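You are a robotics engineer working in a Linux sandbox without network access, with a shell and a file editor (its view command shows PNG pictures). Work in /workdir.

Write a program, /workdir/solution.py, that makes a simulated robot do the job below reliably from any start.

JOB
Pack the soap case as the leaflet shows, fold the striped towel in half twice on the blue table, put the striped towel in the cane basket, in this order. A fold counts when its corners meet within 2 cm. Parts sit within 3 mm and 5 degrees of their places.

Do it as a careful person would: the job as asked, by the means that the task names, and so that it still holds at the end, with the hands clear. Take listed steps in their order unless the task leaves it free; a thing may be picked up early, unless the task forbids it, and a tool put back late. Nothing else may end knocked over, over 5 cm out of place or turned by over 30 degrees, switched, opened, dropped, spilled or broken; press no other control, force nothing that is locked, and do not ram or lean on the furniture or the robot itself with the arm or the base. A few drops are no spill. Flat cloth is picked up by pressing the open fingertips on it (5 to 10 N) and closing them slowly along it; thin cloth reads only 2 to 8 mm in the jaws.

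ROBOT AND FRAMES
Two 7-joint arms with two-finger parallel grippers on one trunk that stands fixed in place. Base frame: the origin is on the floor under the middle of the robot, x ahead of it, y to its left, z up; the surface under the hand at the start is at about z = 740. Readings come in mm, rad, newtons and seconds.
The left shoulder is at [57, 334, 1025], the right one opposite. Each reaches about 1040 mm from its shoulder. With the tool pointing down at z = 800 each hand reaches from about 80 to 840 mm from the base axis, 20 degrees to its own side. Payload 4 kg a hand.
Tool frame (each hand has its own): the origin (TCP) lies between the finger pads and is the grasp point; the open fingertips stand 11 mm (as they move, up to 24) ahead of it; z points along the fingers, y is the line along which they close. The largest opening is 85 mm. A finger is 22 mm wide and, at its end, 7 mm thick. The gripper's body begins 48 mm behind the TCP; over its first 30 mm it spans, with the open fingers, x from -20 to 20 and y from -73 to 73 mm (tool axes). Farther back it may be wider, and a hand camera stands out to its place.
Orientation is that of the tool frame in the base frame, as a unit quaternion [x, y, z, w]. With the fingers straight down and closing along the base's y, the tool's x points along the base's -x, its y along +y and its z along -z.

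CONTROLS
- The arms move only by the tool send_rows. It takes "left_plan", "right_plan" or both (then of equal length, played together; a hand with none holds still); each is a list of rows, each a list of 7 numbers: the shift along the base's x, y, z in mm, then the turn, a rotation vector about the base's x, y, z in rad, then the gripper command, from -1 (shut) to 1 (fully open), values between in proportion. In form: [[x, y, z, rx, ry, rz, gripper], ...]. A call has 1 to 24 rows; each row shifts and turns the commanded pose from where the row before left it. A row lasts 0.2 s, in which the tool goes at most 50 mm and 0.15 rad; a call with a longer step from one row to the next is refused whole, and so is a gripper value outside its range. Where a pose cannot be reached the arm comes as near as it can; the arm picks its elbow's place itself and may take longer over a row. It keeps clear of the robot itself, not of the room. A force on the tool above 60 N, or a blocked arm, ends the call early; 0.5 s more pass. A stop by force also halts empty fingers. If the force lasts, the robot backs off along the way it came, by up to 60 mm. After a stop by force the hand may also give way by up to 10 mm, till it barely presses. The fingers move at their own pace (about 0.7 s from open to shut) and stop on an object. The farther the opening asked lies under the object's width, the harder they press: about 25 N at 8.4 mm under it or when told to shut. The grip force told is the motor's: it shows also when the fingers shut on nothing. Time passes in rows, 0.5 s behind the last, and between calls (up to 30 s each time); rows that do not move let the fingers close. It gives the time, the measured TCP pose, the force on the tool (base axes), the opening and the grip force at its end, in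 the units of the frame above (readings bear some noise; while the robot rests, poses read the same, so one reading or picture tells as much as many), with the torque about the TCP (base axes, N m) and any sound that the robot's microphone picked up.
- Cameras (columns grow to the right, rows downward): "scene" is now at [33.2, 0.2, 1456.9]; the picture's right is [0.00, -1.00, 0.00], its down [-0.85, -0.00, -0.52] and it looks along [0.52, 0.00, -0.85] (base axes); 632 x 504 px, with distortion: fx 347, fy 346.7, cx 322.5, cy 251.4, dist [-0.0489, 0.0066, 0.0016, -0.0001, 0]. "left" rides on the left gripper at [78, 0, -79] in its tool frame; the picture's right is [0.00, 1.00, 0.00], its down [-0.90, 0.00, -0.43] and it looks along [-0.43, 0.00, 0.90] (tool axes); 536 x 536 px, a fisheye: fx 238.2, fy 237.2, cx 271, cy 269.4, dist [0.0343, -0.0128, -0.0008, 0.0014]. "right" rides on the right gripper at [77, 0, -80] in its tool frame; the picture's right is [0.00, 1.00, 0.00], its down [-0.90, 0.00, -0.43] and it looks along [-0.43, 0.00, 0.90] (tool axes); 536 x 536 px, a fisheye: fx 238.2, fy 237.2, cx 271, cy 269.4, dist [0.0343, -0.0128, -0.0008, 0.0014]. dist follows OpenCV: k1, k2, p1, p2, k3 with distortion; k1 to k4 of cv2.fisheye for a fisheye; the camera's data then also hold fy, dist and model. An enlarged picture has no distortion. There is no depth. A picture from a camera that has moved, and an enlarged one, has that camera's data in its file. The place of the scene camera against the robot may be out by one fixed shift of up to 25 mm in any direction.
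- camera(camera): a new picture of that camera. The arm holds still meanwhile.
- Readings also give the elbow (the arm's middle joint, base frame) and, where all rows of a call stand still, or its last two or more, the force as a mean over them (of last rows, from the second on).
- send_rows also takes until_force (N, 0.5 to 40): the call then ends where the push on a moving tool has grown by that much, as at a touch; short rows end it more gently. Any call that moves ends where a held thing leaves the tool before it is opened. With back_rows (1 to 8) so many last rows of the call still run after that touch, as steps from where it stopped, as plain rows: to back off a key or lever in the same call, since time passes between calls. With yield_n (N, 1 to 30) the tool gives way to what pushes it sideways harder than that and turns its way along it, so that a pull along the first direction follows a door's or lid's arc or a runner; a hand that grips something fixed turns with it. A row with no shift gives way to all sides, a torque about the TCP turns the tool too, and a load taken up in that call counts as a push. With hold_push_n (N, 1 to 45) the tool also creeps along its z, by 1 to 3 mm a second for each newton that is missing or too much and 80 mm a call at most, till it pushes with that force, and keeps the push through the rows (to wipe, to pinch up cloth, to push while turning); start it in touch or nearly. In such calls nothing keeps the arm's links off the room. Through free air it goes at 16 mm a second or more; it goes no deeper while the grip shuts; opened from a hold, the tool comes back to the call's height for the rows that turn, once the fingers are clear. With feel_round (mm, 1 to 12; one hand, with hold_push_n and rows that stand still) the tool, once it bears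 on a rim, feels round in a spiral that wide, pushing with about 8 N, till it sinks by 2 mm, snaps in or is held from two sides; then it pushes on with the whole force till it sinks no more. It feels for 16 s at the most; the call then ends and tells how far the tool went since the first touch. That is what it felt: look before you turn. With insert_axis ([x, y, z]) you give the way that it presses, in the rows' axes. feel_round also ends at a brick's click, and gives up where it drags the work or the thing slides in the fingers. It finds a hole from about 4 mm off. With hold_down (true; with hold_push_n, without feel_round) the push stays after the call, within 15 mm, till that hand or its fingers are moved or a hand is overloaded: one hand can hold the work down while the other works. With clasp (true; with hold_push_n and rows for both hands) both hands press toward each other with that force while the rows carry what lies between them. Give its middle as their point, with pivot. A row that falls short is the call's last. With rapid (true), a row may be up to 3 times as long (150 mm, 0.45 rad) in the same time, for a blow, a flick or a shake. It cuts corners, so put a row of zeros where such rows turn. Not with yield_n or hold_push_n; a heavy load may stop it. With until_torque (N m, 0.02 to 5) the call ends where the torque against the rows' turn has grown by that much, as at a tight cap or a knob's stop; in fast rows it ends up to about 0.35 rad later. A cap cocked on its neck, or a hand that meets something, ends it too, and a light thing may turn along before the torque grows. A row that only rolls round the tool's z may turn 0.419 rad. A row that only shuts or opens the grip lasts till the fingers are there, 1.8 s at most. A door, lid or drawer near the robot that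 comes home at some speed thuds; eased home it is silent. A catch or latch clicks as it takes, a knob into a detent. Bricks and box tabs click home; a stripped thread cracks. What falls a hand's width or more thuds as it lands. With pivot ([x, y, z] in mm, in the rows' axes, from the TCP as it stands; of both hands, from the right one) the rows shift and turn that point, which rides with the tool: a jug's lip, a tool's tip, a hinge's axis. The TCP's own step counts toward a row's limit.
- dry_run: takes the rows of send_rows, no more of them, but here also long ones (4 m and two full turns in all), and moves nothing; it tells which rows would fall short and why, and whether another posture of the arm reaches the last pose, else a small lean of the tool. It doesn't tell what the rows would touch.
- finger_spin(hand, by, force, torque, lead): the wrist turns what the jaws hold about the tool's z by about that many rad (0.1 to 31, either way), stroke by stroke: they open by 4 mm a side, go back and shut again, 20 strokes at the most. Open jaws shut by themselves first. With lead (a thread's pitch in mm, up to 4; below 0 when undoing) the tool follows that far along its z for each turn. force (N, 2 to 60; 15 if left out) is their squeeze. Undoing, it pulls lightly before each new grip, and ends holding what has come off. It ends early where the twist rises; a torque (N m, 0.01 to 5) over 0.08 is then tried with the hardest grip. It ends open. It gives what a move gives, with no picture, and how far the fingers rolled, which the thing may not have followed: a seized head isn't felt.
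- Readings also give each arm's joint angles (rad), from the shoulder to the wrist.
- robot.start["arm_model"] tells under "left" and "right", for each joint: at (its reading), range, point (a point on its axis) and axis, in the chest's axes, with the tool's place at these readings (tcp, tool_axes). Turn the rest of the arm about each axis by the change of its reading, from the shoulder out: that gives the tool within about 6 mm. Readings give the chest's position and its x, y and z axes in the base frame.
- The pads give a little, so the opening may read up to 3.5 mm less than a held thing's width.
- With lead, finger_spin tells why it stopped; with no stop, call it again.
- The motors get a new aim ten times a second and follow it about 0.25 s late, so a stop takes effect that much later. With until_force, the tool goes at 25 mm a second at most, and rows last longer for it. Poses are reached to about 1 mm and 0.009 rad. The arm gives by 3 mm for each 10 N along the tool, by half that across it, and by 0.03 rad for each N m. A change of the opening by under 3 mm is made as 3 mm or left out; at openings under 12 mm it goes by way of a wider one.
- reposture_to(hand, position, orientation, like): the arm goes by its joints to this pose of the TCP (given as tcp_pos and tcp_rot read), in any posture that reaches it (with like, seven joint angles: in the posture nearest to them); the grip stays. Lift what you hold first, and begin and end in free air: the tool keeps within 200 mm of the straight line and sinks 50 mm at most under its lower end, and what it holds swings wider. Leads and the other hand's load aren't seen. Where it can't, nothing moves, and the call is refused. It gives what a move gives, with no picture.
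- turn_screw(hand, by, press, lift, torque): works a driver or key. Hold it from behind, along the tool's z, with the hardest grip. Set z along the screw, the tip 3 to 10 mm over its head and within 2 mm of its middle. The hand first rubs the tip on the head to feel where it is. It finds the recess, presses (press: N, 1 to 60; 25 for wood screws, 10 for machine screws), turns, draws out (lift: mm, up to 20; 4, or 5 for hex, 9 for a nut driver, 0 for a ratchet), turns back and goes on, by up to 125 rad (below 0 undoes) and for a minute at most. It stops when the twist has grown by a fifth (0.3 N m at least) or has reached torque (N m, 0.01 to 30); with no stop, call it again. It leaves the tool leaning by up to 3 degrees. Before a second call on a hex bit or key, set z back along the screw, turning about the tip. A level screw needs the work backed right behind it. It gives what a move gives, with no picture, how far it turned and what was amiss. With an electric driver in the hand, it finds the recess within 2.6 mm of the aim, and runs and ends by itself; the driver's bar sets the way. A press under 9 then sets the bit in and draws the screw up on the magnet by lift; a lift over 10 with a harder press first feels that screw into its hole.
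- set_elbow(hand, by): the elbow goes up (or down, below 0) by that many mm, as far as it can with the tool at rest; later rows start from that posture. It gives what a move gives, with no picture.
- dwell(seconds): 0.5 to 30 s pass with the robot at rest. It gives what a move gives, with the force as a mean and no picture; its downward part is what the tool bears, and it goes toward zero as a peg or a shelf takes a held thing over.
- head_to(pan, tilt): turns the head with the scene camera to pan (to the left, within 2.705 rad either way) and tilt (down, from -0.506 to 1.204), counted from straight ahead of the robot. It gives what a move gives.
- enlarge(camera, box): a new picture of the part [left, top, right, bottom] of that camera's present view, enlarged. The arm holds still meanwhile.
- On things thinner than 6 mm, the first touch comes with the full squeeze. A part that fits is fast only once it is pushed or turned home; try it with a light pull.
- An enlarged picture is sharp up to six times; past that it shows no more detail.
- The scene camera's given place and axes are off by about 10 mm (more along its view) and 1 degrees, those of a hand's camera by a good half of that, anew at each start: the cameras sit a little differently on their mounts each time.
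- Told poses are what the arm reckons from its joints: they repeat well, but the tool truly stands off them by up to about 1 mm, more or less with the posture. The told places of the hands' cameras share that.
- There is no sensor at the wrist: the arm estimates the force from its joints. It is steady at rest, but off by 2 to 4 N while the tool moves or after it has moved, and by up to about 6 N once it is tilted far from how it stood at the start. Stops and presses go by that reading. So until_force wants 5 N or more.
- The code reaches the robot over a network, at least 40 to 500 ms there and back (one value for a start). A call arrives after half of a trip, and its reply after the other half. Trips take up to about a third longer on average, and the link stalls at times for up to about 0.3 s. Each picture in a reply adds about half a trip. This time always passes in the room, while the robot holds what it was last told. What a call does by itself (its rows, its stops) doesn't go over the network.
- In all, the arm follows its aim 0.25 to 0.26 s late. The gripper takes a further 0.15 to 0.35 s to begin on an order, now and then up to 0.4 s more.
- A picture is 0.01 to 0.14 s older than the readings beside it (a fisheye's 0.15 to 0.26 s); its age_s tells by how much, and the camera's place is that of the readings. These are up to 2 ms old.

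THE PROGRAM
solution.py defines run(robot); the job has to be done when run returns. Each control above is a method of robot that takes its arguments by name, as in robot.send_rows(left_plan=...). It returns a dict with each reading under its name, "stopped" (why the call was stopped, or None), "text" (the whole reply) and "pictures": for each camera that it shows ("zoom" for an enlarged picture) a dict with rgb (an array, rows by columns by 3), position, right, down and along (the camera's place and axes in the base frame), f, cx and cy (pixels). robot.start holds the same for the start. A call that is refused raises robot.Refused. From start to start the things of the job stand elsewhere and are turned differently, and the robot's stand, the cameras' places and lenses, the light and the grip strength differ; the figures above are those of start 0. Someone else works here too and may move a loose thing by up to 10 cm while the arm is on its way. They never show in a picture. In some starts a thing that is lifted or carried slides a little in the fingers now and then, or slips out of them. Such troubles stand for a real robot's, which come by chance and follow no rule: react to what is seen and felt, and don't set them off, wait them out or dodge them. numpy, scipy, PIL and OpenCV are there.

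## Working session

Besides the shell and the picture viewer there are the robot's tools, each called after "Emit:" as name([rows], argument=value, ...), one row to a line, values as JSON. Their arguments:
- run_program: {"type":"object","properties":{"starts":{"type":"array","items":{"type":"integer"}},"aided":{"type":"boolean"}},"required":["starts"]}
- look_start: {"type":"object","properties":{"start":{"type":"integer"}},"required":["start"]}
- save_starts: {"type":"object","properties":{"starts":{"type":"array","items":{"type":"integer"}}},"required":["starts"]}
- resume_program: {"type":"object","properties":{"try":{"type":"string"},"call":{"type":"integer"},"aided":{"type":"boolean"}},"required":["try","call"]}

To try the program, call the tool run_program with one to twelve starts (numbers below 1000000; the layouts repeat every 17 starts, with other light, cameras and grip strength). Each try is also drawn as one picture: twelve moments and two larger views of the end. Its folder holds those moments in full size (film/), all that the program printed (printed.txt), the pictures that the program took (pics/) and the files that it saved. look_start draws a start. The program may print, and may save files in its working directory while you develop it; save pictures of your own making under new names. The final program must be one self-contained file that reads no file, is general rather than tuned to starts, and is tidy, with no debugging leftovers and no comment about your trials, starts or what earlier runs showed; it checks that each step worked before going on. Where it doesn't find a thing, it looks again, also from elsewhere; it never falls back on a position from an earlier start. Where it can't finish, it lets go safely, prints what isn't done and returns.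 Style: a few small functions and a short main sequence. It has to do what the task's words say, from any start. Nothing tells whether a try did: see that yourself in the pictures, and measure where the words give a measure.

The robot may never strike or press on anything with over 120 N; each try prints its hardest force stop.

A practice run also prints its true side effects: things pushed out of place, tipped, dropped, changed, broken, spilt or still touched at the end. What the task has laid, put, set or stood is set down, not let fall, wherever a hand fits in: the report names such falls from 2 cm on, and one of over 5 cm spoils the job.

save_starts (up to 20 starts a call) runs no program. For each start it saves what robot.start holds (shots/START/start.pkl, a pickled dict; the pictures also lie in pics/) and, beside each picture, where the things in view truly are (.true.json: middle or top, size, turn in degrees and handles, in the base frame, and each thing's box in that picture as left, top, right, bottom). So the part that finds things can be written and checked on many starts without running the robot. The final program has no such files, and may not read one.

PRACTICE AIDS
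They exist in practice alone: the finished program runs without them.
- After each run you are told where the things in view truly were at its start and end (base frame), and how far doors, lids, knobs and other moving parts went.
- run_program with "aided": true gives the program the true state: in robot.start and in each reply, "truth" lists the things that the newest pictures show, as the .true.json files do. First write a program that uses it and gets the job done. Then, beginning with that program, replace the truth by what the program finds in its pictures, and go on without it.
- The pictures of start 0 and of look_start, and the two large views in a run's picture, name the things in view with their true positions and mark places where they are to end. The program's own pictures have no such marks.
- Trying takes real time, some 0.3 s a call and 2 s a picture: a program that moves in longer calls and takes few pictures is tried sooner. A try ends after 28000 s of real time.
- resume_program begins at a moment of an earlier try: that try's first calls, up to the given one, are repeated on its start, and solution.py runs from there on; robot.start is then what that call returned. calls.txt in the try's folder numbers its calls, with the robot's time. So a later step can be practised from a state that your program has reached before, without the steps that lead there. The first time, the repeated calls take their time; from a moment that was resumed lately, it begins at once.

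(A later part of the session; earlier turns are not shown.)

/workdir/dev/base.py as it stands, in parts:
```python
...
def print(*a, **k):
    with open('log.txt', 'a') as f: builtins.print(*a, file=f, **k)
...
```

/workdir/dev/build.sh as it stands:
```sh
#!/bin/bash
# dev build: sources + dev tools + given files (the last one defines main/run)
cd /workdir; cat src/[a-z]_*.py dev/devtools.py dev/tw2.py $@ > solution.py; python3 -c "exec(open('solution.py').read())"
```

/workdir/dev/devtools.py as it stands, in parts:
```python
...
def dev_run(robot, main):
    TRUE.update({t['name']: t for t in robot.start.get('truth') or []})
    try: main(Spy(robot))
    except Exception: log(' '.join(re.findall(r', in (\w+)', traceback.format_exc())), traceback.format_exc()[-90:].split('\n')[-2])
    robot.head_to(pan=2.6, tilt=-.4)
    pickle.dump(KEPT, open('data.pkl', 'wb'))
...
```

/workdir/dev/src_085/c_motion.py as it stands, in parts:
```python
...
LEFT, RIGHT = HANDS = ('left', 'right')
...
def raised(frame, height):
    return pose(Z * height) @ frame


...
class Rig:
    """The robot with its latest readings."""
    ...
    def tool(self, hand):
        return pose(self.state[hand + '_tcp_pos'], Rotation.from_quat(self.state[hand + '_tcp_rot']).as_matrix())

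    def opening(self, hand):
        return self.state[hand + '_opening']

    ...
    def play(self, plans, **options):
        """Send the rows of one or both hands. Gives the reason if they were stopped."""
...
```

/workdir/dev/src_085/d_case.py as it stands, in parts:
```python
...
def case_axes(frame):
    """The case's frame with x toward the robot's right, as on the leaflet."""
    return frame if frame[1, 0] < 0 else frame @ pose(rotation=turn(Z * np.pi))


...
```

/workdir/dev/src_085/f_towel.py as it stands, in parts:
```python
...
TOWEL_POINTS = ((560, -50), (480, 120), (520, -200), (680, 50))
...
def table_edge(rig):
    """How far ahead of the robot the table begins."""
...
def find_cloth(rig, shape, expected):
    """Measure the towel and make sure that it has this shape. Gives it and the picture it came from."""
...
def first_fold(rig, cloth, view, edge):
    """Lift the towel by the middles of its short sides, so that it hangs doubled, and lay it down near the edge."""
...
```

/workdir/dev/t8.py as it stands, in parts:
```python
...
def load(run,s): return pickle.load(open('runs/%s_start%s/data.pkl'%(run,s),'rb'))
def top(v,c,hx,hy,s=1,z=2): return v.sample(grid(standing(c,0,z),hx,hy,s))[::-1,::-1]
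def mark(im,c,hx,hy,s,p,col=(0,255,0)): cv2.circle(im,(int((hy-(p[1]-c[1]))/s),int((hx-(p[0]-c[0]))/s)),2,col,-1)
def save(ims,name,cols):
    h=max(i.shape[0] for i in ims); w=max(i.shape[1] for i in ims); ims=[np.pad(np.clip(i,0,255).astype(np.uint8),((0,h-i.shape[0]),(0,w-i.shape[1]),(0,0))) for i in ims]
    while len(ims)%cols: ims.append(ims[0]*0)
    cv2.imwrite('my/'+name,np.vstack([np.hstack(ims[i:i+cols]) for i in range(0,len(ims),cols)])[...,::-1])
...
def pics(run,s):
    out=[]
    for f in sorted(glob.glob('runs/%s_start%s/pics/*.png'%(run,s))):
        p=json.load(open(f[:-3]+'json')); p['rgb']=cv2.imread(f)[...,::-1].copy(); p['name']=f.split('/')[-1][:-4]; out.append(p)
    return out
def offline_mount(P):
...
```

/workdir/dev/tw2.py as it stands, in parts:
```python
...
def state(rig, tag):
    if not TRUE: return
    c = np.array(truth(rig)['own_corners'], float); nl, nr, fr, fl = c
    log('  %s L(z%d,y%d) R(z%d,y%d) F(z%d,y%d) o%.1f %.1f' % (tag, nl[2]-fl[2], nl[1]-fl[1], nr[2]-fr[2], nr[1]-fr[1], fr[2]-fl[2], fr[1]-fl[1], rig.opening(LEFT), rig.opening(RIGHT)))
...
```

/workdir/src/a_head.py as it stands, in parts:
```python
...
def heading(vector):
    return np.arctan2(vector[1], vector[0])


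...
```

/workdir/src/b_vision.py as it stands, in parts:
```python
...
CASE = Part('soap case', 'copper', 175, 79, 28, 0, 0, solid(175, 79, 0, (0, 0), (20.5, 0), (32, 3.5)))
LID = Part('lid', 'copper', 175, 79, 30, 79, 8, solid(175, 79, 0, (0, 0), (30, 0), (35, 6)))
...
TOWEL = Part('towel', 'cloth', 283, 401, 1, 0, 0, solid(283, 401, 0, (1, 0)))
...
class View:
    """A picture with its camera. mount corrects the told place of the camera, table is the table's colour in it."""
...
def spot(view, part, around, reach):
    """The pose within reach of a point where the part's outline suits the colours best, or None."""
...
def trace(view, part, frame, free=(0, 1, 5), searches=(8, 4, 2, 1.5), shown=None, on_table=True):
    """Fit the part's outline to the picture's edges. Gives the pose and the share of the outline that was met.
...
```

Emit:
run_program(starts=[5772,5773,5774,5775,5776,5777,5778,5779,5780,5781,5782,5783])

```text
start 5772: the program ran to its end; ended at 386 s after 181 calls; force stops 0; side effects: none; picture: runs/085_start5772/film.png
truly, at the start (base frame, mm): copper soap case middle [604.0, 204.0, 756.0], turned -99.0 degrees; soap strainer middle [485.0, 214.0, 761.0], turned -100.0 degrees; laurel soap middle [537.0, 351.0, 757.0], turned -83.0 degrees; rose soap middle [580.0, 443.0, 757.0], turned 174.0 degrees; pumice stone middle [673.0, 423.0, 757.0], turned 94.0 degrees; henna pot middle [473.0, 421.0, 757.0], turned -168.0 degrees; copper case lid middle [751.0, 197.0, 769.0], turned -70.0 degrees; striped towel middle [649.0, -118.0, 741.0], its own corners [[498.0, 85.0, 741.0], [514.0, -316.0, 741.0], [791.0, -315.0, 741.0], [775.0, 85.0, 741.0]], 100% lying open; blue table top [750.0, -70.0, 740.0], turned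 -90.0 degrees; hamam basket top [635.0, -458.0, 745.0], turned -76.0 degrees; cane basket middle [635.0, -458.0, 760.0], turned -76.0 degrees
truly, at the end (base frame, mm): copper soap case middle [607.0, 198.0, 756.0], turned -99.0 degrees; soap strainer middle [608.0, 199.0, 765.0], turned -99.0 degrees; laurel soap middle [618.0, 259.0, 767.0], turned -100.0 degrees; rose soap middle [612.0, 220.0, 767.0], turned 81.0 degrees; pumice stone middle [604.0, 174.0, 767.0], turned 71.0 degrees; henna pot middle [598.0, 135.0, 767.0], turned 170.0 degrees; copper case lid middle [608.0, 198.0, 791.0], turned -99.0 degrees; striped towel middle [639.0, -454.0, 751.0], its own corners [[527.0, -410.0, 746.0], [537.0, -417.0, 751.0], [533.0, -410.0, 749.0], [530.0, -420.0, 748.0]], 27% lying open; blue table top [750.0, -70.0, 740.0], turned -90.0 degrees; hamam basket top [635.0, -458.0, 745.0], turned -76.0 degrees; cane basket middle [635.0, -458.0, 760.0], turned -76.0 degrees
The job is done.

start 5773: the program ran to its end; ended at 403 s after 210 calls; force stops 0; side effects: none; picture: runs/085_start5773/film.png
truly, at the start (base frame, mm): copper soap case middle [564.0, 225.0, 756.0], turned -99.0 degrees; soap strainer middle [462.0, 183.0, 761.0], turned -91.0 degrees; laurel soap middle [552.0, 416.0, 757.0], turned 91.0 degrees; rose soap middle [751.0, 452.0, 757.0], turned -118.0 degrees; pumice stone middle [632.0, 416.0, 757.0], turned -155.0 degrees; henna pot middle [432.0, 358.0, 757.0], turned 63.0 degrees; copper case lid middle [709.0, 248.0, 769.0], turned -86.0 degrees; striped towel middle [599.0, -112.0, 741.0], its own corners [[462.0, 100.0, 741.0], [453.0, -301.0, 741.0], [729.0, -318.0, 741.0], [739.0, 83.0, 741.0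]], 100% lying open; blue table top [700.0, -70.0, 740.0], turned -90.0 degrees; hamam basket top [562.0, -477.0, 745.0], turned -104.0 degrees; leaflet middle [913.0, 255.0, 873.0], turned -95.0 degrees; cane basket middle [562.0, -477.0, 760.0], turned -104.0 degrees
truly, at the end (base frame, mm): copper soap case middle [568.0, 220.0, 756.0], turned -99.0 degrees; soap strainer middle [568.0, 220.0, 765.0], turned -98.0 degrees; laurel soap middle [577.0, 282.0, 767.0], turned 81.0 degrees; copper case lid middle [568.0, 220.0, 791.0], turned -99.0 degrees; striped towel middle [567.0, -468.0, 750.0], its own corners [[481.0, -382.0, 746.0], [488.0, -395.0, 751.0], [488.0, -386.0, 749.0], [480.0, -393.0, 748.0]], 27% lying open; blue table top [700.0, -70.0, 740.0], turned -90.0 degrees; hamam basket top [562.0, -477.0, 745.0], turned -104.0 degrees; cane basket middle [562.0, -477.0, 760.0], turned -104.0 degrees
The job is done.

start 5774: the program ran to its end; ended at 400 s after 225 calls; force stops 0; side effects: none; picture: runs/085_start5774/film.png
truly, at the start (base frame, mm): copper soap case middle [589.0, 248.0, 756.0], turned -75.0 degrees; soap strainer middle [430.0, 254.0, 761.0], turned -122.0 degrees; laurel soap middle [397.0, 443.0, 757.0], turned -2.0 degrees; rose soap middle [580.0, 443.0, 757.0], turned -36.0 degrees; pumice stone middle [678.0, 500.0, 757.0], turned -173.0 degrees; henna pot middle [515.0, 385.0, 757.0], turned -86.0 degrees; copper case lid middle [729.0, 295.0, 769.0], turned 95.0 degrees; striped towel middle [579.0, -69.0, 741.0], its own corners [[418.0, 126.0, 741.0], [455.0, -274.0, 741.0], [731.0, -259.0, 741.0], [693.0, 139.0, 741.0]], 100% lying open; blue table top [700.0, -20.0, 740.0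], turned -90.0 degrees; hamam basket top [614.0, -440.0, 745.0], turned -117.0 degrees; cane basket middle [614.0, -440.0, 760.0], turned -117.0 degrees
truly, at the end (base frame, mm): copper soap case middle [593.0, 246.0, 756.0], turned -75.0 degrees; rose soap middle [586.0, 269.0, 767.0], turned -74.0 degrees; copper case lid middle [594.0, 246.0, 791.0], turned 105.0 degrees; striped towel middle [628.0, -435.0, 750.0], its own corners [[574.0, -329.0, 746.0], [577.0, -337.0, 751.0], [578.0, -329.0, 749.0], [573.0, -337.0, 748.0]], 27% lying open; blue table top [700.0, -20.0, 740.0], turned -90.0 degrees; hamam basket top [623.0, -445.0, 745.0], turned -120.0 degrees; cane basket middle [623.0, -445.0, 760.0], turned -120.0 degrees
Trying again: the rose soap has slipped out.
Trying again: the lid has slipped out.
The job is done.

start 5775: the program ran to its end; ended at 385 s after 183 calls; force stops 0; side effects: none; picture: runs/085_start5775/film.png
truly, at the start (base frame, mm): copper soap case middle [562.0, 268.0, 756.0], turned -88.0 degrees; soap strainer middle [438.0, 326.0, 761.0], turned -87.0 degrees; laurel soap middle [561.0, 397.0, 757.0], turned -87.0 degrees; rose soap middle [515.0, 510.0, 757.0], turned -37.0 degrees; pumice stone middle [653.0, 438.0, 757.0], turned -3.0 degrees; henna pot middle [718.0, 460.0, 757.0], turned -87.0 degrees; copper case lid middle [671.0, 265.0, 769.0], turned -89.0 degrees; striped towel middle [604.0, -62.0, 741.0], its own corners [[438.0, 128.0, 741.0], [485.0, -270.0, 741.0], [761.0, -248.0, 741.0], [714.0, 150.0, 741.0]], 100% lying open; blue table top [700.0, -20.0, 740.0], turned -90.0 degrees; hamam basket top [653.0, -433.0, 745.0], turned -103.0 degrees
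truly, at the end (base frame, mm): copper soap case middle [565.0, 264.0, 756.0], turned -88.0 degrees; soap strainer middle [566.0, 263.0, 765.0], turned -88.0 degrees; laurel soap middle [564.0, 325.0, 767.0], turned -88.0 degrees; copper case lid middle [566.0, 263.0, 791.0], turned -88.0 degrees; striped towel middle [663.0, -421.0, 750.0], its own corners [[579.0, -333.0, 746.0], [583.0, -348.0, 751.0], [582.0, -339.0, 749.0], [578.0, -344.0, 748.0]], 27% lying open; blue table top [700.0, -20.0, 740.0], turned -90.0 degrees; hamam basket top [653.0, -433.0, 745.0], turned -103.0 degrees; cane basket middle [653.0, -433.0, 760.0], turned -103.0 degrees
The job is done.

start 5776: the program ran to its end; ended at 350 s after 187 calls; force stops 0; side effects: none; picture: runs/085_start5776/film.png
truly, at the start (base frame, mm): copper soap case middle [553.0, 304.0, 756.0], turned -85.0 degrees; soap strainer middle [430.0, 349.0, 761.0], turned -88.0 degrees; laurel soap middle [607.0, 453.0, 757.0], turned 169.0 degrees; rose soap middle [679.0, 471.0, 757.0], turned -117.0 degrees; pumice stone middle [594.0, 540.0, 757.0], turned -21.0 degrees; henna pot middle [511.0, 464.0, 757.0], turned 57.0 degrees; copper case lid middle [670.0, 315.0, 769.0], turned -90.0 degrees; striped towel middle [594.0, -16.0, 741.0], its own corners [[430.0, 176.0, 741.0], [473.0, -223.0, 741.0], [749.0, -203.0, 741.0], [706.0, 195.0, 741.0]], 100% lying open; blue table top [700.0, 30.0, 740.0], turned -90.0 degrees; hamam basket top [562.0, -390.0, 745.0], turned -71.0 degrees
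truly, at the end (base frame, mm): copper soap case middle [556.0, 302.0, 756.0], turned -85.0 degrees; soap strainer middle [556.0, 301.0, 765.0], turned -85.0 degrees; laurel soap middle [551.0, 362.0, 767.0], turned 96.0 degrees; henna pot middle [563.0, 238.0, 767.0], turned 49.0 degrees; copper case lid middle [557.0, 301.0, 791.0], turned -85.0 degrees; striped towel middle [561.0, -379.0, 749.0], its own corners [[446.0, -346.0, 746.0], [454.0, -351.0, 750.0], [449.0, -344.0, 748.0], [450.0, -353.0, 748.0]], 27% lying open; blue table top [700.0, 30.0, 740.0], turned -90.0 degrees; hamam basket top [562.0, -390.0, 745.0], turned -71.0 degrees; cane basket middle [562.0, -390.0, 760.0], turned -71.0 degrees
The job is done.

start 5777: the program ran to its end; ended at 338 s after 186 calls; force stops 0; side effects: none; picture: runs/085_start5777/film.png
truly, at the start (base frame, mm): copper soap case middle [592.0, 254.0, 756.0], turned -84.0 degrees; soap strainer middle [454.0, 246.0, 761.0], turned -87.0 degrees; laurel soap middle [557.0, 419.0, 757.0], turned 50.0 degrees; rose soap middle [572.0, 507.0, 757.0], turned -144.0 degrees; pumice stone middle [659.0, 467.0, 757.0], turned 88.0 degrees; henna pot middle [437.0, 391.0, 757.0], turned 78.0 degrees; copper case lid middle [754.0, 284.0, 769.0], turned -83.0 degrees; striped towel middle [599.0, -44.0, 741.0], its own corners [[452.0, 162.0, 741.0], [460.0, -239.0, 741.0], [737.0, -244.0, 741.0], [729.0, 157.0, 741.0]], 100% lying open; blue table top [750.0, -20.0, 740.0], turned -90.0 degrees; hamam basket top [732.0, -414.0, 745.0], turned -101.0 degrees; cane basket middle [732.0, -414.0, 760.0], turned -101.0 degrees
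truly, at the end (base frame, mm): copper soap case middle [608.0, 255.0, 756.0], turned -77.0 degrees; soap strainer middle [608.0, 254.0, 765.0], turned -78.0 degrees; laurel soap middle [594.0, 314.0, 767.0], turned 103.0 degrees; copper case lid middle [608.0, 255.0, 791.0], turned -77.0 degrees; striped towel middle [748.0, -414.0, 750.0], its own corners [[658.0, -336.0, 746.0], [664.0, -343.0, 751.0], [663.0, -335.0, 749.0], [659.0, -345.0, 748.0]], 27% lying open; blue table top [750.0, -20.0, 740.0], turned -90.0 degrees; hamam basket top [732.0, -414.0, 745.0], turned -101.0 degrees; cane basket middle [732.0, -414.0, 760.0], turned -101.0 degrees
The job is done.

start 5778: the program ran to its end; ended at 349 s after 198 calls; force stops 0; side effects: none; picture: runs/085_start5778/film.png
truly, at the start (base frame, mm): copper soap case middle [604.0, 310.0, 756.0], turned -89.0 degrees; soap strainer middle [493.0, 261.0, 761.0], turned -92.0 degrees; laurel soap middle [717.0, 521.0, 757.0], turned 150.0 degrees; rose soap middle [499.0, 386.0, 757.0], turned -113.0 degrees; pumice stone middle [774.0, 414.0, 757.0], turned 88.0 degrees; henna pot middle [572.0, 513.0, 757.0], turned -79.0 degrees; copper case lid middle [748.0, 261.0, 769.0], turned -89.0 degrees; striped towel middle [652.0, -54.0, 741.0], its own corners [[501.0, 149.0, 741.0], [517.0, -252.0, 741.0], [794.0, -252.0, 741.0], [778.0, 149.0, 741.0]], 100% lying open; blue table top [750.0, -20.0, 740.0], turned -90.0 degrees; hamam basket top [651.0, -405.0, 745.0], turned -101.0 degrees; cane basket middle [651.0, -405.0, 760.0], turned -101.0 degrees
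truly, at the end (base frame, mm): copper soap case middle [607.0, 307.0, 756.0], turned -89.0 degrees; soap strainer middle [607.0, 307.0, 765.0], turned -88.0 degrees; rose soap middle [606.0, 328.0, 767.0], turned -89.0 degrees; copper case lid middle [607.0, 306.0, 791.0], turned -89.0 degrees; striped towel middle [654.0, -410.0, 750.0], its own corners [[570.0, -323.0, 746.0], [575.0, -334.0, 751.0], [573.0, -326.0, 749.0], [571.0, -331.0, 748.0]], 27% lying open; blue table top [750.0, -20.0, 740.0], turned -90.0 degrees; hamam basket top [651.0, -405.0, 745.0], turned -101.0 degrees; cane basket middle [651.0, -405.0, 760.0], turned -101.0 degrees
Trying again: the strainer is not in the jaws.
The job is done.

start 5779: the program ran to its end; ended at 322 s after 179 calls; force stops 0; side effects: none; picture: runs/085_start5779/film.png
truly, at the start (base frame, mm): copper soap case middle [591.0, 302.0, 756.0], turned -89.0 degrees; soap strainer middle [437.0, 235.0, 761.0], turned 119.0 degrees; laurel soap middle [458.0, 397.0, 757.0], turned 101.0 degrees; rose soap middle [537.0, 437.0, 757.0], turned 123.0 degrees; pumice stone middle [455.0, 482.0, 757.0], turned 86.0 degrees; henna pot middle [618.0, 509.0, 757.0], turned -173.0 degrees; copper case lid middle [708.0, 364.0, 769.0], turned -80.0 degrees; striped towel middle [587.0, -70.0, 741.0], its own corners [[445.0, 140.0, 741.0], [443.0, -262.0, 741.0], [720.0, -273.0, 741.0], [722.0, 127.0, 741.0]], 100% lying open; blue table top [700.0, -20.0, 740.0], turned -90.0 degrees; hamam basket top [577.0, -427.0, 745.0], turned -91.0 degrees
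truly, at the end (base frame, mm): copper soap case middle [594.0, 298.0, 756.0], turned -89.0 degrees; soap strainer middle [594.0, 297.0, 765.0], turned 91.0 degrees; rose soap middle [593.0, 320.0, 767.0], turned 91.0 degrees; copper case lid middle [594.0, 297.0, 791.0], turned -89.0 degrees; striped towel middle [574.0, -419.0, 750.0], its own corners [[475.0, -347.0, 746.0], [485.0, -358.0, 751.0], [477.0, -355.0, 749.0], [477.0, -356.0, 748.0]], 26% lying open; blue table top [700.0, -20.0, 740.0], turned -90.0 degrees; hamam basket top [577.0, -427.0, 745.0], turned -91.0 degrees; cane basket middle [577.0, -427.0, 760.0], turned -91.0 degrees
The job is done.

start 5780: the program ran to its end; ended at 324 s after 176 calls; force stops 0; side effects: none; picture: runs/085_start5780/film.png
truly, at the start (base frame, mm): copper soap case middle [551.0, 253.0, 756.0], turned -86.0 degrees; soap strainer middle [434.0, 226.0, 761.0], turned -87.0 degrees; laurel soap middle [609.0, 495.0, 757.0], turned 88.0 degrees; rose soap middle [688.0, 474.0, 757.0], turned 161.0 degrees; pumice stone middle [716.0, 380.0, 757.0], turned -65.0 degrees; henna pot middle [366.0, 207.0, 757.0], turned 81.0 degrees; copper case lid middle [733.0, 247.0, 769.0], turned -90.0 degrees; striped towel middle [547.0, -65.0, 741.0], its own corners [[410.0, 145.0, 748.0], [401.0, -255.0, 741.0], [678.0, -271.0, 741.0], [686.0, 130.0, 741.0]], 100% lying open; blue table top [700.0, -20.0, 740.0], turned -90.0 degrees; hamam basket top [604.0, -418.0, 745.0], turned -89.0 degrees; cane basket middle [604.0, -418.0, 760.0], turned -89.0 degrees; leaflet middle [904.0, 197.0, 873.0], turned -87.0 degrees
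truly, at the end (base frame, mm): copper soap case middle [554.0, 249.0, 756.0], turned -86.0 degrees; soap strainer middle [555.0, 249.0, 765.0], turned -87.0 degrees; copper case lid middle [555.0, 249.0, 791.0], turned -86.0 degrees; striped towel middle [607.0, -412.0, 751.0], its own corners [[509.0, -339.0, 746.0], [517.0, -351.0, 751.0], [512.0, -346.0, 749.0], [511.0, -349.0, 748.0]], 27% lying open; blue table top [700.0, -20.0, 740.0], turned -90.0 degrees; hamam basket top [604.0, -418.0, 745.0], turned -89.0 degrees; cane basket middle [604.0, -418.0, 760.0], turned -89.0 degrees
The job is done.

start 5781: the program ran to its end; ended at 385 s after 181 calls; force stops 0; side effects: none; picture: runs/085_start5781/film.png
truly, at the start (base frame, mm): copper soap case middle [564.0, 272.0, 756.0], turned -94.0 degrees; soap strainer middle [435.0, 306.0, 761.0], turned -103.0 degrees; laurel soap middle [773.0, 286.0, 757.0], turned 14.0 degrees; rose soap middle [566.0, 430.0, 757.0], turned -101.0 degrees; pumice stone middle [734.0, 439.0, 757.0], turned 49.0 degrees; henna pot middle [675.0, 502.0, 757.0], turned -1.0 degrees; copper case lid middle [678.0, 273.0, 769.0], turned -85.0 degrees; striped towel middle [596.0, -67.0, 741.0], its own corners [[427.0, 121.0, 741.0], [480.0, -277.0, 741.0], [756.0, -250.0, 741.0], [703.0, 147.0, 741.0]], 100% lying open; blue table top [700.0, -20.0, 740.0], turned -90.0 degrees; hamam basket top [542.0, -418.0, 745.0], turned -85.0 degrees; cane basket middle [542.0, -418.0, 760.0], turned -85.0 degrees; leaflet middle [914.0, 294.0, 873.0], turned -92.0 degrees
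truly, at the end (base frame, mm): copper soap case middle [568.0, 268.0, 756.0], turned -93.0 degrees; soap strainer middle [568.0, 268.0, 765.0], turned -93.0 degrees; rose soap middle [569.0, 290.0, 767.0], turned -93.0 degrees; copper case lid middle [568.0, 267.0, 791.0], turned -93.0 degrees; striped towel middle [540.0, -413.0, 751.0], its own corners [[433.0, -359.0, 746.0], [442.0, -363.0, 751.0], [437.0, -357.0, 749.0], [437.0, -367.0, 748.0]], 26% lying open; blue table top [700.0, -20.0, 740.0], turned -90.0 degrees; hamam basket top [542.0, -418.0, 745.0], turned -85.0 degrees; cane basket middle [542.0, -418.0, 760.0], turned -85.0 degrees
The job is done.

start 5782: the program ran to its end; ended at 353 s after 202 calls; force stops 0; side effects: none; picture: runs/085_start5782/film.png
truly, at the start (base frame, mm): copper soap case middle [592.0, 217.0, 756.0], turned -88.0 degrees; soap strainer middle [460.0, 210.0, 761.0], turned -83.0 degrees; laurel soap middle [662.0, 383.0, 757.0], turned -109.0 degrees; rose soap middle [531.0, 425.0, 757.0], turned -54.0 degrees; pumice stone middle [444.0, 364.0, 757.0], turned 18.0 degrees; henna pot middle [701.0, 440.0, 757.0], turned 90.0 degrees; copper case lid middle [752.0, 269.0, 769.0], turned -87.0 degrees; striped towel middle [599.0, -119.0, 741.0], its own corners [[448.0, 84.0, 741.0], [464.0, -317.0, 741.0], [742.0, -316.0, 741.0], [725.0, 85.0, 741.0]], 100% lying open; blue table top [750.0, -70.0, 740.0], turned -90.0 degrees; hamam basket top [655.0, -466.0, 745.0], turned -81.0 degrees; cane basket middle [655.0, -466.0, 760.0], turned -81.0 degrees; leaflet middle [944.0, 236.0, 873.0], turned -97.0 degrees
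truly, at the end (base frame, mm): copper soap case middle [596.0, 213.0, 756.0], turned -88.0 degrees; rose soap middle [595.0, 235.0, 767.0], turned -88.0 degrees; copper case lid middle [596.0, 212.0, 791.0], turned -88.0 degrees; striped towel middle [656.0, -465.0, 750.0], its own corners [[549.0, -413.0, 746.0], [559.0, -416.0, 751.0], [553.0, -409.0, 749.0], [552.0, -422.0, 748.0]], 26% lying open; blue table top [750.0, -70.0, 740.0], turned -90.0 degrees; hamam basket top [655.0, -466.0, 745.0], turned -81.0 degrees; cane basket middle [655.0, -466.0, 760.0], turned -81.0 degrees
Trying again: the rose soap has slipped out.
The job is done.

start 5783: the program ran to its end; ended at 348 s after 195 calls; force stops 0; side effects: none; picture: runs/085_start5783/film.png
truly, at the start (base frame, mm): copper soap case middle [598.0, 331.0, 756.0], turned -93.0 degrees; soap strainer middle [463.0, 303.0, 761.0], turned 115.0 degrees; laurel soap middle [531.0, 466.0, 757.0], turned -72.0 degrees; rose soap middle [514.0, 555.0, 757.0], turned -40.0 degrees; pumice stone middle [610.0, 552.0, 757.0], turned 90.0 degrees; henna pot middle [444.0, 484.0, 757.0], turned 111.0 degrees; copper case lid middle [746.0, 337.0, 769.0], turned -100.0 degrees; striped towel middle [653.0, -6.0, 741.0], its own corners [[502.0, 197.0, 741.0], [518.0, -204.0, 741.0], [796.0, -203.0, 741.0], [779.0, 197.0, 741.0]], 100% lying open; blue table top [750.0, 30.0, 740.0], turned -90.0 degrees; hamam basket top [573.0, -345.0, 745.0], turned -84.0 degrees; cane basket middle [573.0, -345.0, 760.0], turned -84.0 degrees
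truly, at the end (base frame, mm): copper soap case middle [602.0, 334.0, 756.0], turned -93.0 degrees; soap strainer middle [602.0, 333.0, 765.0], turned 87.0 degrees; laurel soap middle [605.0, 395.0, 767.0], turned -93.0 degrees; copper case lid middle [602.0, 334.0, 791.0], turned -93.0 degrees; striped towel middle [580.0, -340.0, 750.0], its own corners [[475.0, -287.0, 746.0], [482.0, -288.0, 751.0], [476.0, -284.0, 749.0], [478.0, -293.0, 748.0]], 27% lying open; blue table top [750.0, 30.0, 740.0], turned -90.0 degrees; hamam basket top [573.0, -345.0, 745.0], turned -84.0 degrees; cane basket middle [573.0, -345.0, 760.0], turned -84.0 degrees
The job is done.
```

```bash
cd /workdir && cat dev/t40.py; python3 dev/t40.py 085
```

```text
exec(open('dev/t8.py').read())
exec(open('src/c_motion.py').read()); exec(open('src/d_case.py').read())
log=lambda *a:None
ims=[]
for d in sorted(sum((glob.glob('runs/%s*'%r) for r in sys.argv[1:]),[])):
    r,s=d.split('/')[-1].split('_start'); P=pics(r,s); best=None
    try: m,t=offline_mount(P)
    except Exception: m,t=np.zeros(6),View(P[4]).table
    for p in P:
        if not p['name'].endswith('left') or abs(p['position'][2]-930)>3: continue
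        v=View(p,m,t); c=at(v.frame[:3,3]); sh=v.share(v.sample(grid(standing(c,0,44),10,10,2)))
        if sh['gold'].mean()+sh['glare'].mean()>.4 and spot(v,CASE,c,80) is not None or sh['pink'].mean()>.5: 
            f=spot(v,CASE,c,90)
            if f is not None: best=(p,v,case_axes(f))
    if best is None: print('none',s); continue
    p,v,f=best; im=np.ascontiguousarray(v.sample(grid(raised(f,44),90,36,.55)).transpose(1,0,2)); cv2.putText(im,s+' '+p['name'][:3],(5,14),0,.5,(255,255,0),1); ims.append(im)
save(ims,'a1.png',4)
```

View /workdir/my/a1.png

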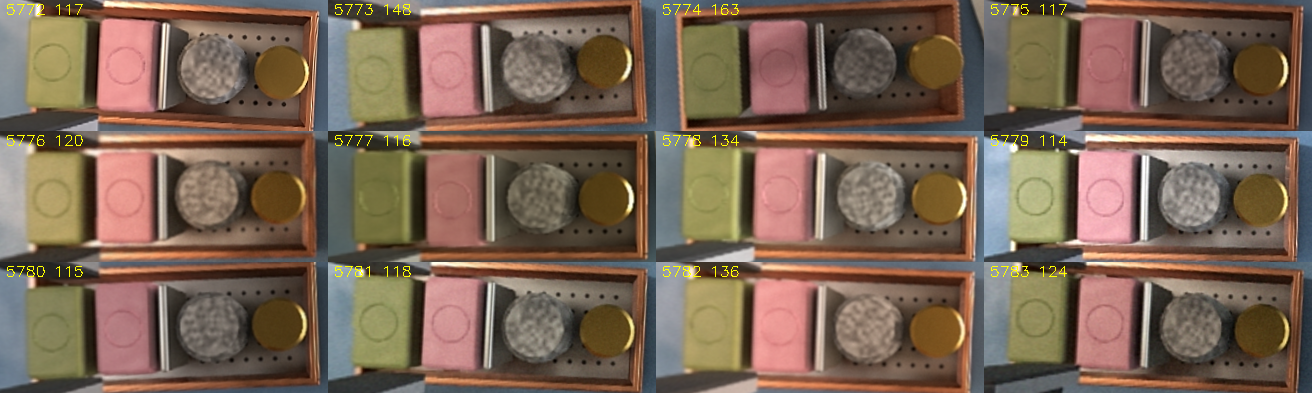

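View /workdir/runs/085_start5774/film.png

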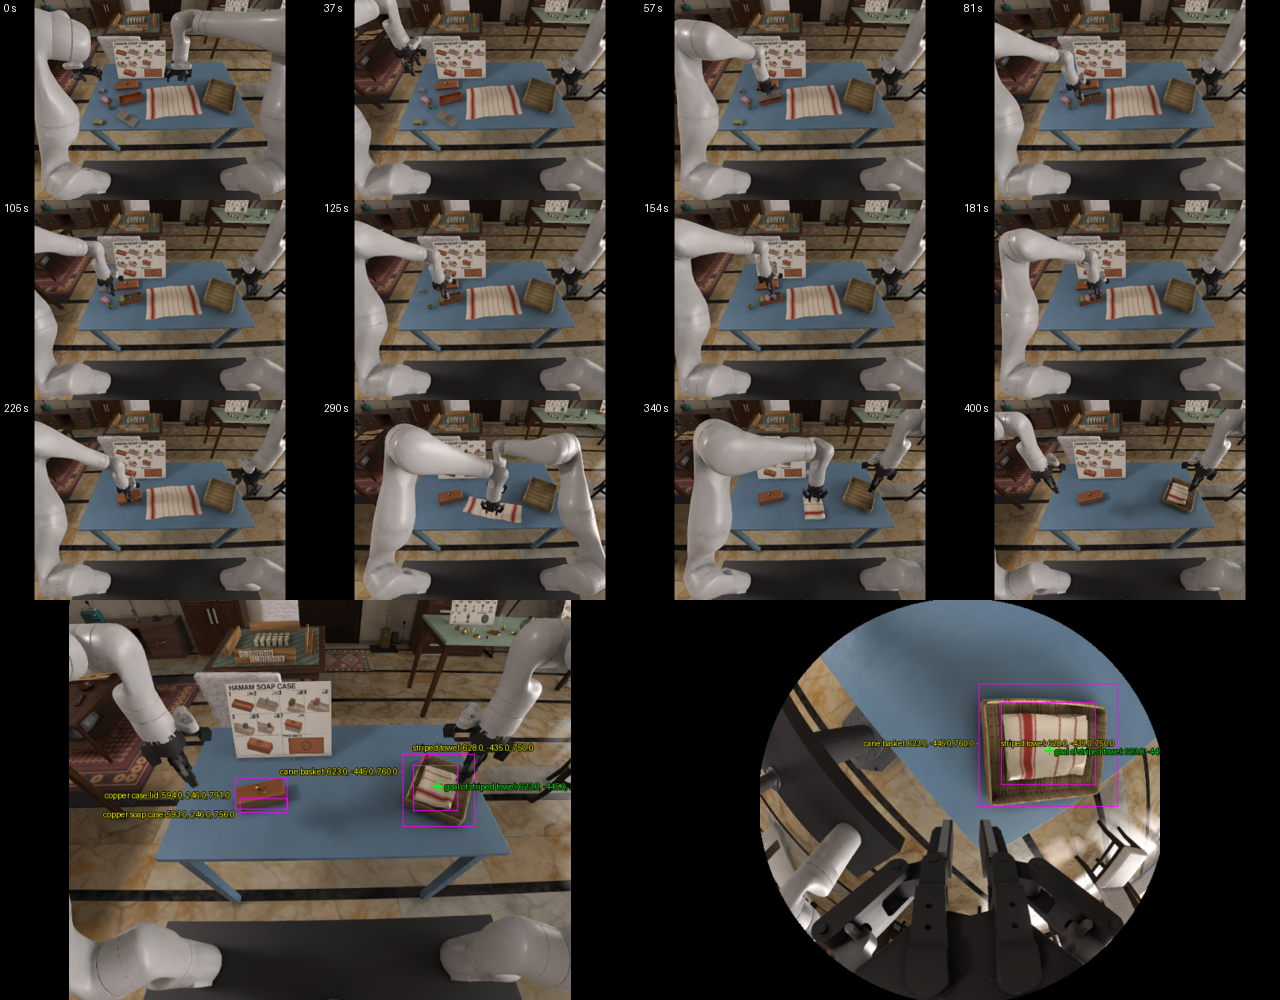

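```bash
cd /workdir && cat > dev/t48.py <<'E'
exec(open('dev/t8.py').read())
exec(open('src/c_motion.py').read()); exec(open('src/d_case.py').read())
log=lambda *a:None
r,s=sys.argv[1:3]; P=pics(r,s); m,t=offline_mount(P); c=np.array([float(sys.argv[3]),float(sys.argv[4]),740])
for p in P:
    if not p['name'].endswith('left') or p['name'].startswith('000') or int(p['name'][:3])>140: continue
    v=View(p,m,t)
    if np.linalg.norm(v.frame[:2,3]-c[:2])>130: continue
    f=spot(v,CASE,c,40)
    if f is None: print(p['name'],np.round(p['position']),None); continue
    f,met=trace(v,CASE,f); print(p['name'],np.round(p['position']),f[:2,3].round(1),round(np.degrees(heading(case_axes(f)[:,0])),1),round(met,2))
E
python3 dev/t48.py 085 5777 600 254; sed -n 112,135p runs/085_start5777/calls.txt | cut -c1-200
```

```text
005_left [ 580.  302. 1130.] [593.6 254. ] -84.3 0.92
008_left [497. 227. 942.] [592.8 253.9] -84.2 0.89
018_left [ 580.  302. 1130.] [593.2 253.6] -84.3 0.92
021_left [532. 247. 925.] [592.2 254.7] -84.3 0.96
028_left [576. 251. 951.] [591.6 254.3] -84.2 0.98
039_left [592. 254. 931.] [592.1 254.2] -84.1 1.0
049_left [591. 270. 950.] [592.1 254.2] -84.2 1.0
059_left [587. 316. 931.] [592.7 254.2] -84.2 0.84
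069_left [592. 269. 949.] [592.2 254.6] -84.2 1.0
078_left [590. 277. 930.] [592.2 254.1] -84.2 1.0
088_left [591. 269. 951.] [592.6 254.6] -84.2 1.0
097_left [596. 230. 931.] [592.1 254.3] -84.2 0.94
107_left [591. 271. 950.] [593.  254.6] -84.2 0.98
116_left [600. 192. 930.] [592.2 253.7] -84.2 0.71
125_left [594. 250. 920.] [593.  253.7] -84.4 0.57
135_left [597. 252. 931.] None
112 184.6 s send_rows
113 187.8 s send_rows
114 187.9 s camera
115 189.6 s send_rows
116 191.2 s send_rows
117 191.2 s camera
118 193.0 s send_rows
119 193.1 s camera
120 197.1 s send_rows
121 197.2 s camera
122 198.5 s send_rows
123 200.7 s send_rows
124 204.3 s send_rows
125 205.5 s send_rows
126 210.1 s send_rows
127 213.5 s send_rows
128 215.4 s send_rows
129 217.6 s send_rows
130 219.3 s send_rows
131 222.9 s send_rows
132 223.0 s camera
133 226.9 s send_rows
134 228.7 s send_rows
135 228.8 s camera
```

```bash
cd /workdir && cat > dev/t49.py <<'E'
exec(open('dev/t8.py').read())
log=lambda *a:None
r,s=sys.argv[1:3]; P=pics(r,s); m,t=offline_mount(P); c=np.array([float(sys.argv[3]),float(sys.argv[4]),740]); ims=[]
for p in P:
    if not p['name'].endswith('left') or not int(sys.argv[5])<=int(p['name'][:3])<=int(sys.argv[6]): continue
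    v=View(p,m,t); im=np.ascontiguousarray(top(v,c,110,130,1,50)); cv2.putText(im,p['name']+' %d %d %d'%tuple(p['position']),(5,14),0,.45,(255,255,0),1); mark(im,c,110,130,1,c); ims.append(im)
    f=spot(v,LID,c,40)
    if f is not None: f,met=trace(v,LID,raised(f,22)); print(p['name'],f[:2,3].round(1),round(np.degrees(heading(f[:,0]))%180-180,1),round(met,2))
save(ims,'a1.png',5)
E
python3 dev/t49.py 085 5777 595 252 120 175; sed -n 136,160p runs/085_start5777/calls.txt | tr '\n' ';'
```

```text
136 230.0 s send_rows;137 232.2 s send_rows;138 240.6 s send_rows;139 242.2 s send_rows;140 243.8 s send_rows;141 245.3 s send_rows;142 246.5 s send_rows;143 250.9 s send_rows;144 256.3 s send_rows;145 257.7 s send_rows;146 259.7 s send_rows;147 261.9 s send_rows;148 266.3 s send_rows;149 269.7 s send_rows;150 269.8 s camera;151 272.0 s send_rows;152 272.1 s camera;153 274.3 s send_rows;154 274.4 s camera;155 277.1 s send_rows;156 278.3 s send_rows;157 278.4 s camera;158 280.1 s send_rows;159 280.1 s camera;160 281.4 s send_rows;Traceback (most recent call last):
  File "/workdir/dev/t49.py", line 3, in <module>
    r,s=sys.argv[1:3]; P=pics(r,s); m,t=offline_mount(P); c=np.array([float(sys.argv[3]),float(sys.argv[4]),740]); ims=[]
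                                        ~~~~~~~~~~~~~^^^
  File "<string>", line 23, in offline_mount
NameError: name 'measure' is not defined
```

View /workdir/my/a1.png

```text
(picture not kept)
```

```bash
cd /workdir && sed -i "1a exec(open('src/c_motion.py').read()); exec(open('src/d_case.py').read())" dev/t49.py && python3 dev/t49.py 085 5777 595 252 120 175
```

```text
135_left [594.7 268.9] -84.2 0.61
138_left [602.5 288.9] -84.2 0.44
141_left [590.8 288.2] -84.0 0.34
143_left [592.7 287.8] -83.4 0.36
146_left [590.4 298.2] -84.1 0.33
159_left [612.7 283.7] -73.1 0.26
```

View /workdir/my/a1.png

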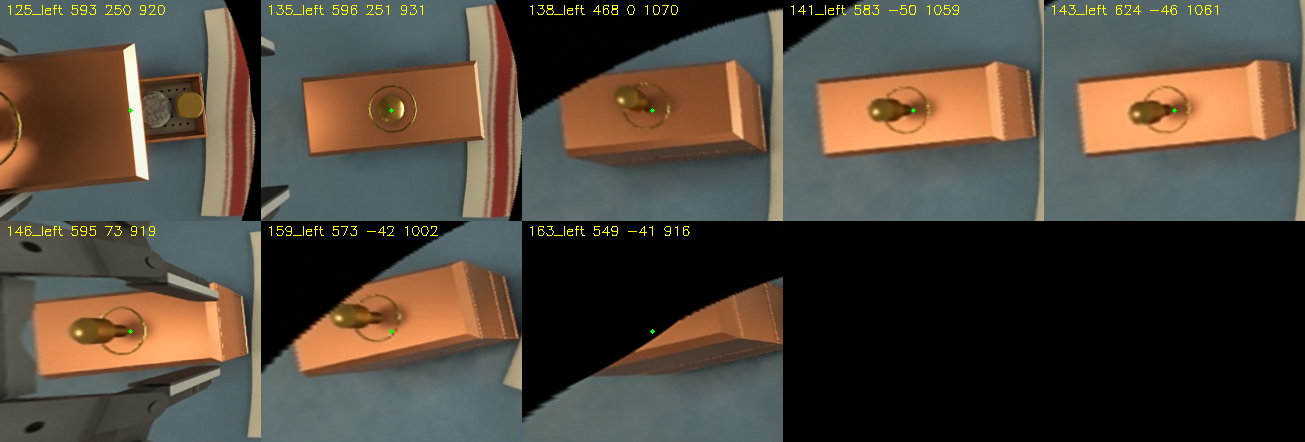

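```bash
cd /workdir && ls runs/085_start5777 runs/085_start5777/film; ls shots | wc -l; cat > dev/t50.py <<'E'
import json,glob,numpy as np
L={}
for d in glob.glob('shots/*'):
    try: s=int(d.split('/')[-1])
    except: continue
    T={}
    for f in glob.glob(d+'/**/*.true.json',recursive=True):
        j=json.load(open(f)); j=j if isinstance(j,list) else j.get('things',j)
        for t in j: T[t['name']]=t
    if s%17 in L or 'striped towel' not in T or 'copper soap case' not in T: continue
    c,t=T['copper soap case'],T['striped towel']; a=np.radians(c['yaw']); R=np.array([[np.cos(a),-np.sin(a)],[np.sin(a),np.cos(a)]])
    C=np.array(c['centre'][:2])+np.array([[i*87.5,j*39.5] for i in(1,-1) for j in (1,-1)])@R.T
    k=[v for kk,v in t.items() if 'corner' in kk][0]; k=np.array(k)[:,:2]; e=k[3]-k[0]; e/=np.linalg.norm(e); n=np.array([-e[1],e[0]])
    L[s%17]=(s,round(float(((C-k[0])@n).min())),round(float(C[:,1].min())),round(float(k[:,1].mean())),C[np.argsort(C[:,1])[:2],0].round().tolist(),T.get('blue table',{}).get('top'))
for k in sorted(L): print(k,L[k])
E
python3 dev/t50.py
```

```text
runs/085_start5777:
calls.txt
film
film.png
pics
printed.txt
solution.py

runs/085_start5777/film:
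00_0s.png
01_30s.png
02_53s.png
03_78s.png
04_96s.png
05_117s.png
06_138s.png
07_165s.png
08_193s.png
09_241s.png
10_287s.png
11_338s.png
17
0 (0, -186, 163, -63, [518.0, 597.0], [700.0, -20.0, 740.0])
1 (1, 46, 183, -64, [597.0, 518.0], [700.0, -20.0, 740.0])
2 (2, 44, 128, -116, [556.0, 635.0], [750.0, -70.0, 740.0])
3 (3, 45, 242, -3, [633.0, 554.0], [750.0, 30.0, 740.0])
4 (4, 308, 399, -108, [524.0, 697.0], [750.0, -70.0, 740.0])
5 (5, 45, 105, -144, [585.0, 506.0], [700.0, -120.0, 740.0])
6 (6, 17, 150, -66, [532.0, 611.0], [700.0, -20.0, 740.0])
7 (7, 66, 269, 4, [564.0, 643.0], [750.0, 30.0, 740.0])
8 (8, 13, 65, -148, [504.0, 583.0], [700.0, -120.0, 740.0])
9 (9, 25, 110, -116, [629.0, 551.0], [750.0, -70.0, 740.0])
10 (10, -150, 132, -109, [589.0, 511.0], [700.0, -70.0, 740.0])
11 (11, 20, 153, -67, [573.0, 650.0], [700.0, -20.0, 740.0])
12 (12, 40, 179, -60, [525.0, 604.0], [700.0, -20.0, 740.0])
13 (13, 31, 213, -14, [521.0, 600.0], [700.0, 30.0, 740.0])
14 (14, 3, 163, -41, [562.0, 640.0], [750.0, -20.0, 740.0])
15 (15, 73, 222, -51, [566.0, 645.0], [750.0, -20.0, 740.0])
16 (16, 79, 214, -67, [553.0, 632.0], [700.0, -20.0, 740.0])
```

```bash
cd /workdir && sed -n 128,134p runs/085_start5777/calls.txt | tr '\n' ';'; head -3 runs/085_start5777/calls.txt; cat dev/tw2.py | head -40; cat > dev/m19.py <<'E'
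def main(robot):
    rig = Rig(robot); play = rig.play
    def spied(plans, **o):
        r = play(plans, **o); robot.camera(camera='scene'); t = TRUE['copper case lid']
        log('%.1f' % rig.state['time'], t['centre'], t['yaw'], (rig.tool(LEFT)[:3, 3] - Z * 764).round(), round(rig.opening(LEFT)), np.round(rig.state['left_contact_force'])); return r
    edge = table_edge(rig); cloth, view = find_cloth(rig, TOWEL, TOWEL_POINTS[0]); rig.play = spied
    first_fold(rig, cloth, view, edge)
def run(robot): dev_run(robot, main)
E
dev/build.sh dev/m19.py
```

```text
128 215.4 s send_rows;129 217.6 s send_rows;130 219.3 s send_rows;131 222.9 s send_rows;132 223.0 s camera;133 226.9 s send_rows;134 228.7 s send_rows;1 3.4 s reposture_to
2 15.2 s reposture_to
3 16.6 s send_rows
T = {}
def truth(rig, name='striped towel'):
    rig.robot.camera(camera='scene'); return TRUE.get(name)
def spread(c): return round(max(np.linalg.norm(p-q) for p in c for q in c))
def rel(rig, tag, yaw=0):
    if not TRUE: return
    t = truth(rig); c = np.array(t['own_corners'], float); m = c.mean(0); d = turn(Z*yaw)@X; e = np.cross(Z, d)
    log('  %d' % rig.state['time'], tag, ' '.join('%s(%d,%d,%d)' % (n, round((p-m)@d), round((p-m)@e), p[2]-741) for n, p in zip(('NL','NR','FR','FL'), c)), 'top', int(t['top_z']-741), 'S', spread(c))
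def seen(rig, shape, frame, cloth):
    s = '%s %.2f' % (shape.name[-5:], spot.score)
    if cloth: s += ' size %s n%d' % (cloth.size.round(), len(cloth.edges))
    if TRUE and shape is BASKET: s += ' err %s' % (frame[:2, 3]-TRUE['hamam basket']['top'][:2]).round()
    if cloth and (abs(cloth.size-(shape.length, shape.width)).max() > 5 or len(cloth.edges) < 13) or spot.score < .9: log('  seen', s)
def aimed(rig, k, P):
    if not TRUE: return
    c = np.array(TRUE['striped towel']['own_corners'], float); nl, nr, fr, fl = c; ey = flat(c[0]+c[3]-c[1]-c[2]) if k < 3 else Y; ex = np.cross(ey, Z); M = c.mean(0)
    W = {1: {LEFT: (fl+nl)/2-ey*16, RIGHT: (fr+nr)/2+ey*4}, 2: {LEFT: ex*(((nl+nr)/2)@ex-10)+ey*(((fr+fl)/2)@ey+2), RIGHT: M+ex*127-ey*6}, 3: {RIGHT: np.array([c[:, 0].max()-4, M[1], 0])}}[k]
    log('   aim err', *[np.round([(P[h]-W[h])@ex, (P[h]-W[h])@ey], 1) for h in P])
def state(rig, tag):
    if not TRUE: return
    c = np.array(truth(rig)['own_corners'], float); nl, nr, fr, fl = c
    log('  %s L(z%d,y%d) R(z%d,y%d) F(z%d,y%d) o%.1f %.1f' % (tag, nl[2]-fl[2], nl[1]-fl[1], nr[2]-fr[2], nr[1]-fr[1], fr[2]-fl[2], fr[1]-fl[1], rig.opening(LEFT), rig.opening(RIGHT)))
def S(rig, along, tag, basket=None, edge=None):
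    if not TRUE: return
    t = truth(rig); c = np.array(t['own_corners'], float); d = (c - c.mean(0)) @ along; e = (c - c.mean(0)) @ np.cross(Z, along)
    s = '%s %d' % (tag, spread(c))
    if tag in ('f2', 'END'): s += '(%d,%d,%d/%d,%d,%d)' % (*np.round(d[1:] - d[0]), *np.round(e[1:] - e[0]))
    if edge: s += ' x%d z%d' % (c[:, 0].mean() - edge, c[:, 2].mean() - 740)
    if basket is not None: s += ' x%d z%d' % ((c.mean(0) - basket[:3, 3]) @ along, t['centre'][2] - 745)
    if tag in ('shut', 'hang', 'dn'): s += ' o%.1f F%d' % (rig.opening(RIGHT), rig.state['right_grip_force'])
    T.setdefault('L', []).append(s)
    if tag == 'END': log('RES', T.get('v', ''), '|'.join(T.pop('L')))
def shot(rig, tag): rig.look(RIGHT); KEPT[-1]['tag'] = tag
```

Emit:
resume_program(try="085_start5777", call=121, aided=true)

```text
start 5777: the program ran to its end; ended at 247 s after 33 calls; force stops 0; side effects: none; picture: runs/086_start5777/film.png
truly, at the start (base frame, mm): copper soap case middle [592.0, 254.0, 756.0], turned -84.0 degrees; soap strainer middle [454.0, 246.0, 761.0], turned -87.0 degrees; laurel soap middle [557.0, 419.0, 757.0], turned 50.0 degrees; rose soap middle [572.0, 507.0, 757.0], turned -144.0 degrees; pumice stone middle [659.0, 467.0, 757.0], turned 88.0 degrees; henna pot middle [437.0, 391.0, 757.0], turned 78.0 degrees; copper case lid middle [754.0, 284.0, 769.0], turned -83.0 degrees; striped towel middle [599.0, -44.0, 741.0], its own corners [[452.0, 162.0, 741.0], [460.0, -239.0, 741.0], [737.0, -244.0, 741.0], [729.0, 157.0, 741.0]], 100% lying open; blue table top [750.0, -20.0, 740.0], turned -90.0 degrees; hamam basket top [732.0, -414.0, 745.0], turned -101.0 degrees; cane basket middle [732.0, -414.0, 760.0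], turned -101.0 degrees
truly, at the end (base frame, mm): copper soap case middle [603.0, 251.0, 756.0], turned -80.0 degrees; copper case lid middle [603.0, 252.0, 791.0], turned -80.0 degrees; striped towel middle [538.0, -40.0, 742.0], its own corners [[525.0, 173.0, 742.0], [445.0, -220.0, 743.0], [413.0, -212.0, 741.0], [532.0, 171.0, 741.0]], 56% lying open; blue table top [750.0, -20.0, 740.0], turned -90.0 degrees; hamam basket top [732.0, -414.0, 745.0], turned -101.0 degrees; cane basket middle [732.0, -414.0, 760.0], turned -101.0 degrees; leaflet middle [945.0, 206.0, 873.0], turned -91.0 degrees
```

```bash
cd /workdir && cp dev/final_085.py solution.py; cat runs/086_start5777/log.txt; grep -n "def first_fold" -A22 src/f_towel.py | grep dev
```

```text
  seen towel 1.23 size [279. 394.] n16
210.8 [596.0, 250.0, 791.0] -84.0 [582. 145.  74.] 50 [0. 1. 2.]
212.2 [596.0, 250.0, 791.0] -84.0 [583. 146.  10.] 50 [0. 0. 0.]
214.6 [596.0, 250.0, 791.0] -84.0 [583. 146.  -1.] 50 [1. 2. 5.]
223.8 [603.0, 251.0, 791.0] -80.0 [583. 145.   2.] 3 [ 1. -0.  6.]
225.6 [603.0, 251.0, 791.0] -80.0 [583. 145.   2.] 3 [ 1. -0.  6.]
227.3 [603.0, 251.0, 791.0] -80.0 [584. 145.   2.] 3 [ 0. -0.  4.]
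229.0 [603.0, 251.0, 791.0] -80.0 [583. 145.   2.] 3 [ 2. -1.  3.]
   pinch (3.2, 4.0) (2.5, 35.7)
230.8 [603.0, 252.0, 791.0] -80.0 [583. 146.  30.] 2 [ 1. -1. -1.]
235.6 [603.0, 252.0, 791.0] -80.0 [472. 171. 136.] 2 [-0.  0. -2.]
239.1 [603.0, 252.0, 791.0] -80.0 [639. 129.   9.] 2 [0. 1. 1.]
241.2 [603.0, 252.0, 791.0] -80.0 [639. 129.   9.] 38 [1. 1. 0.]
243.7 [603.0, 252.0, 791.0] -80.0 [636. 130. 150.] 38 [ 0.  1. -2.]
```

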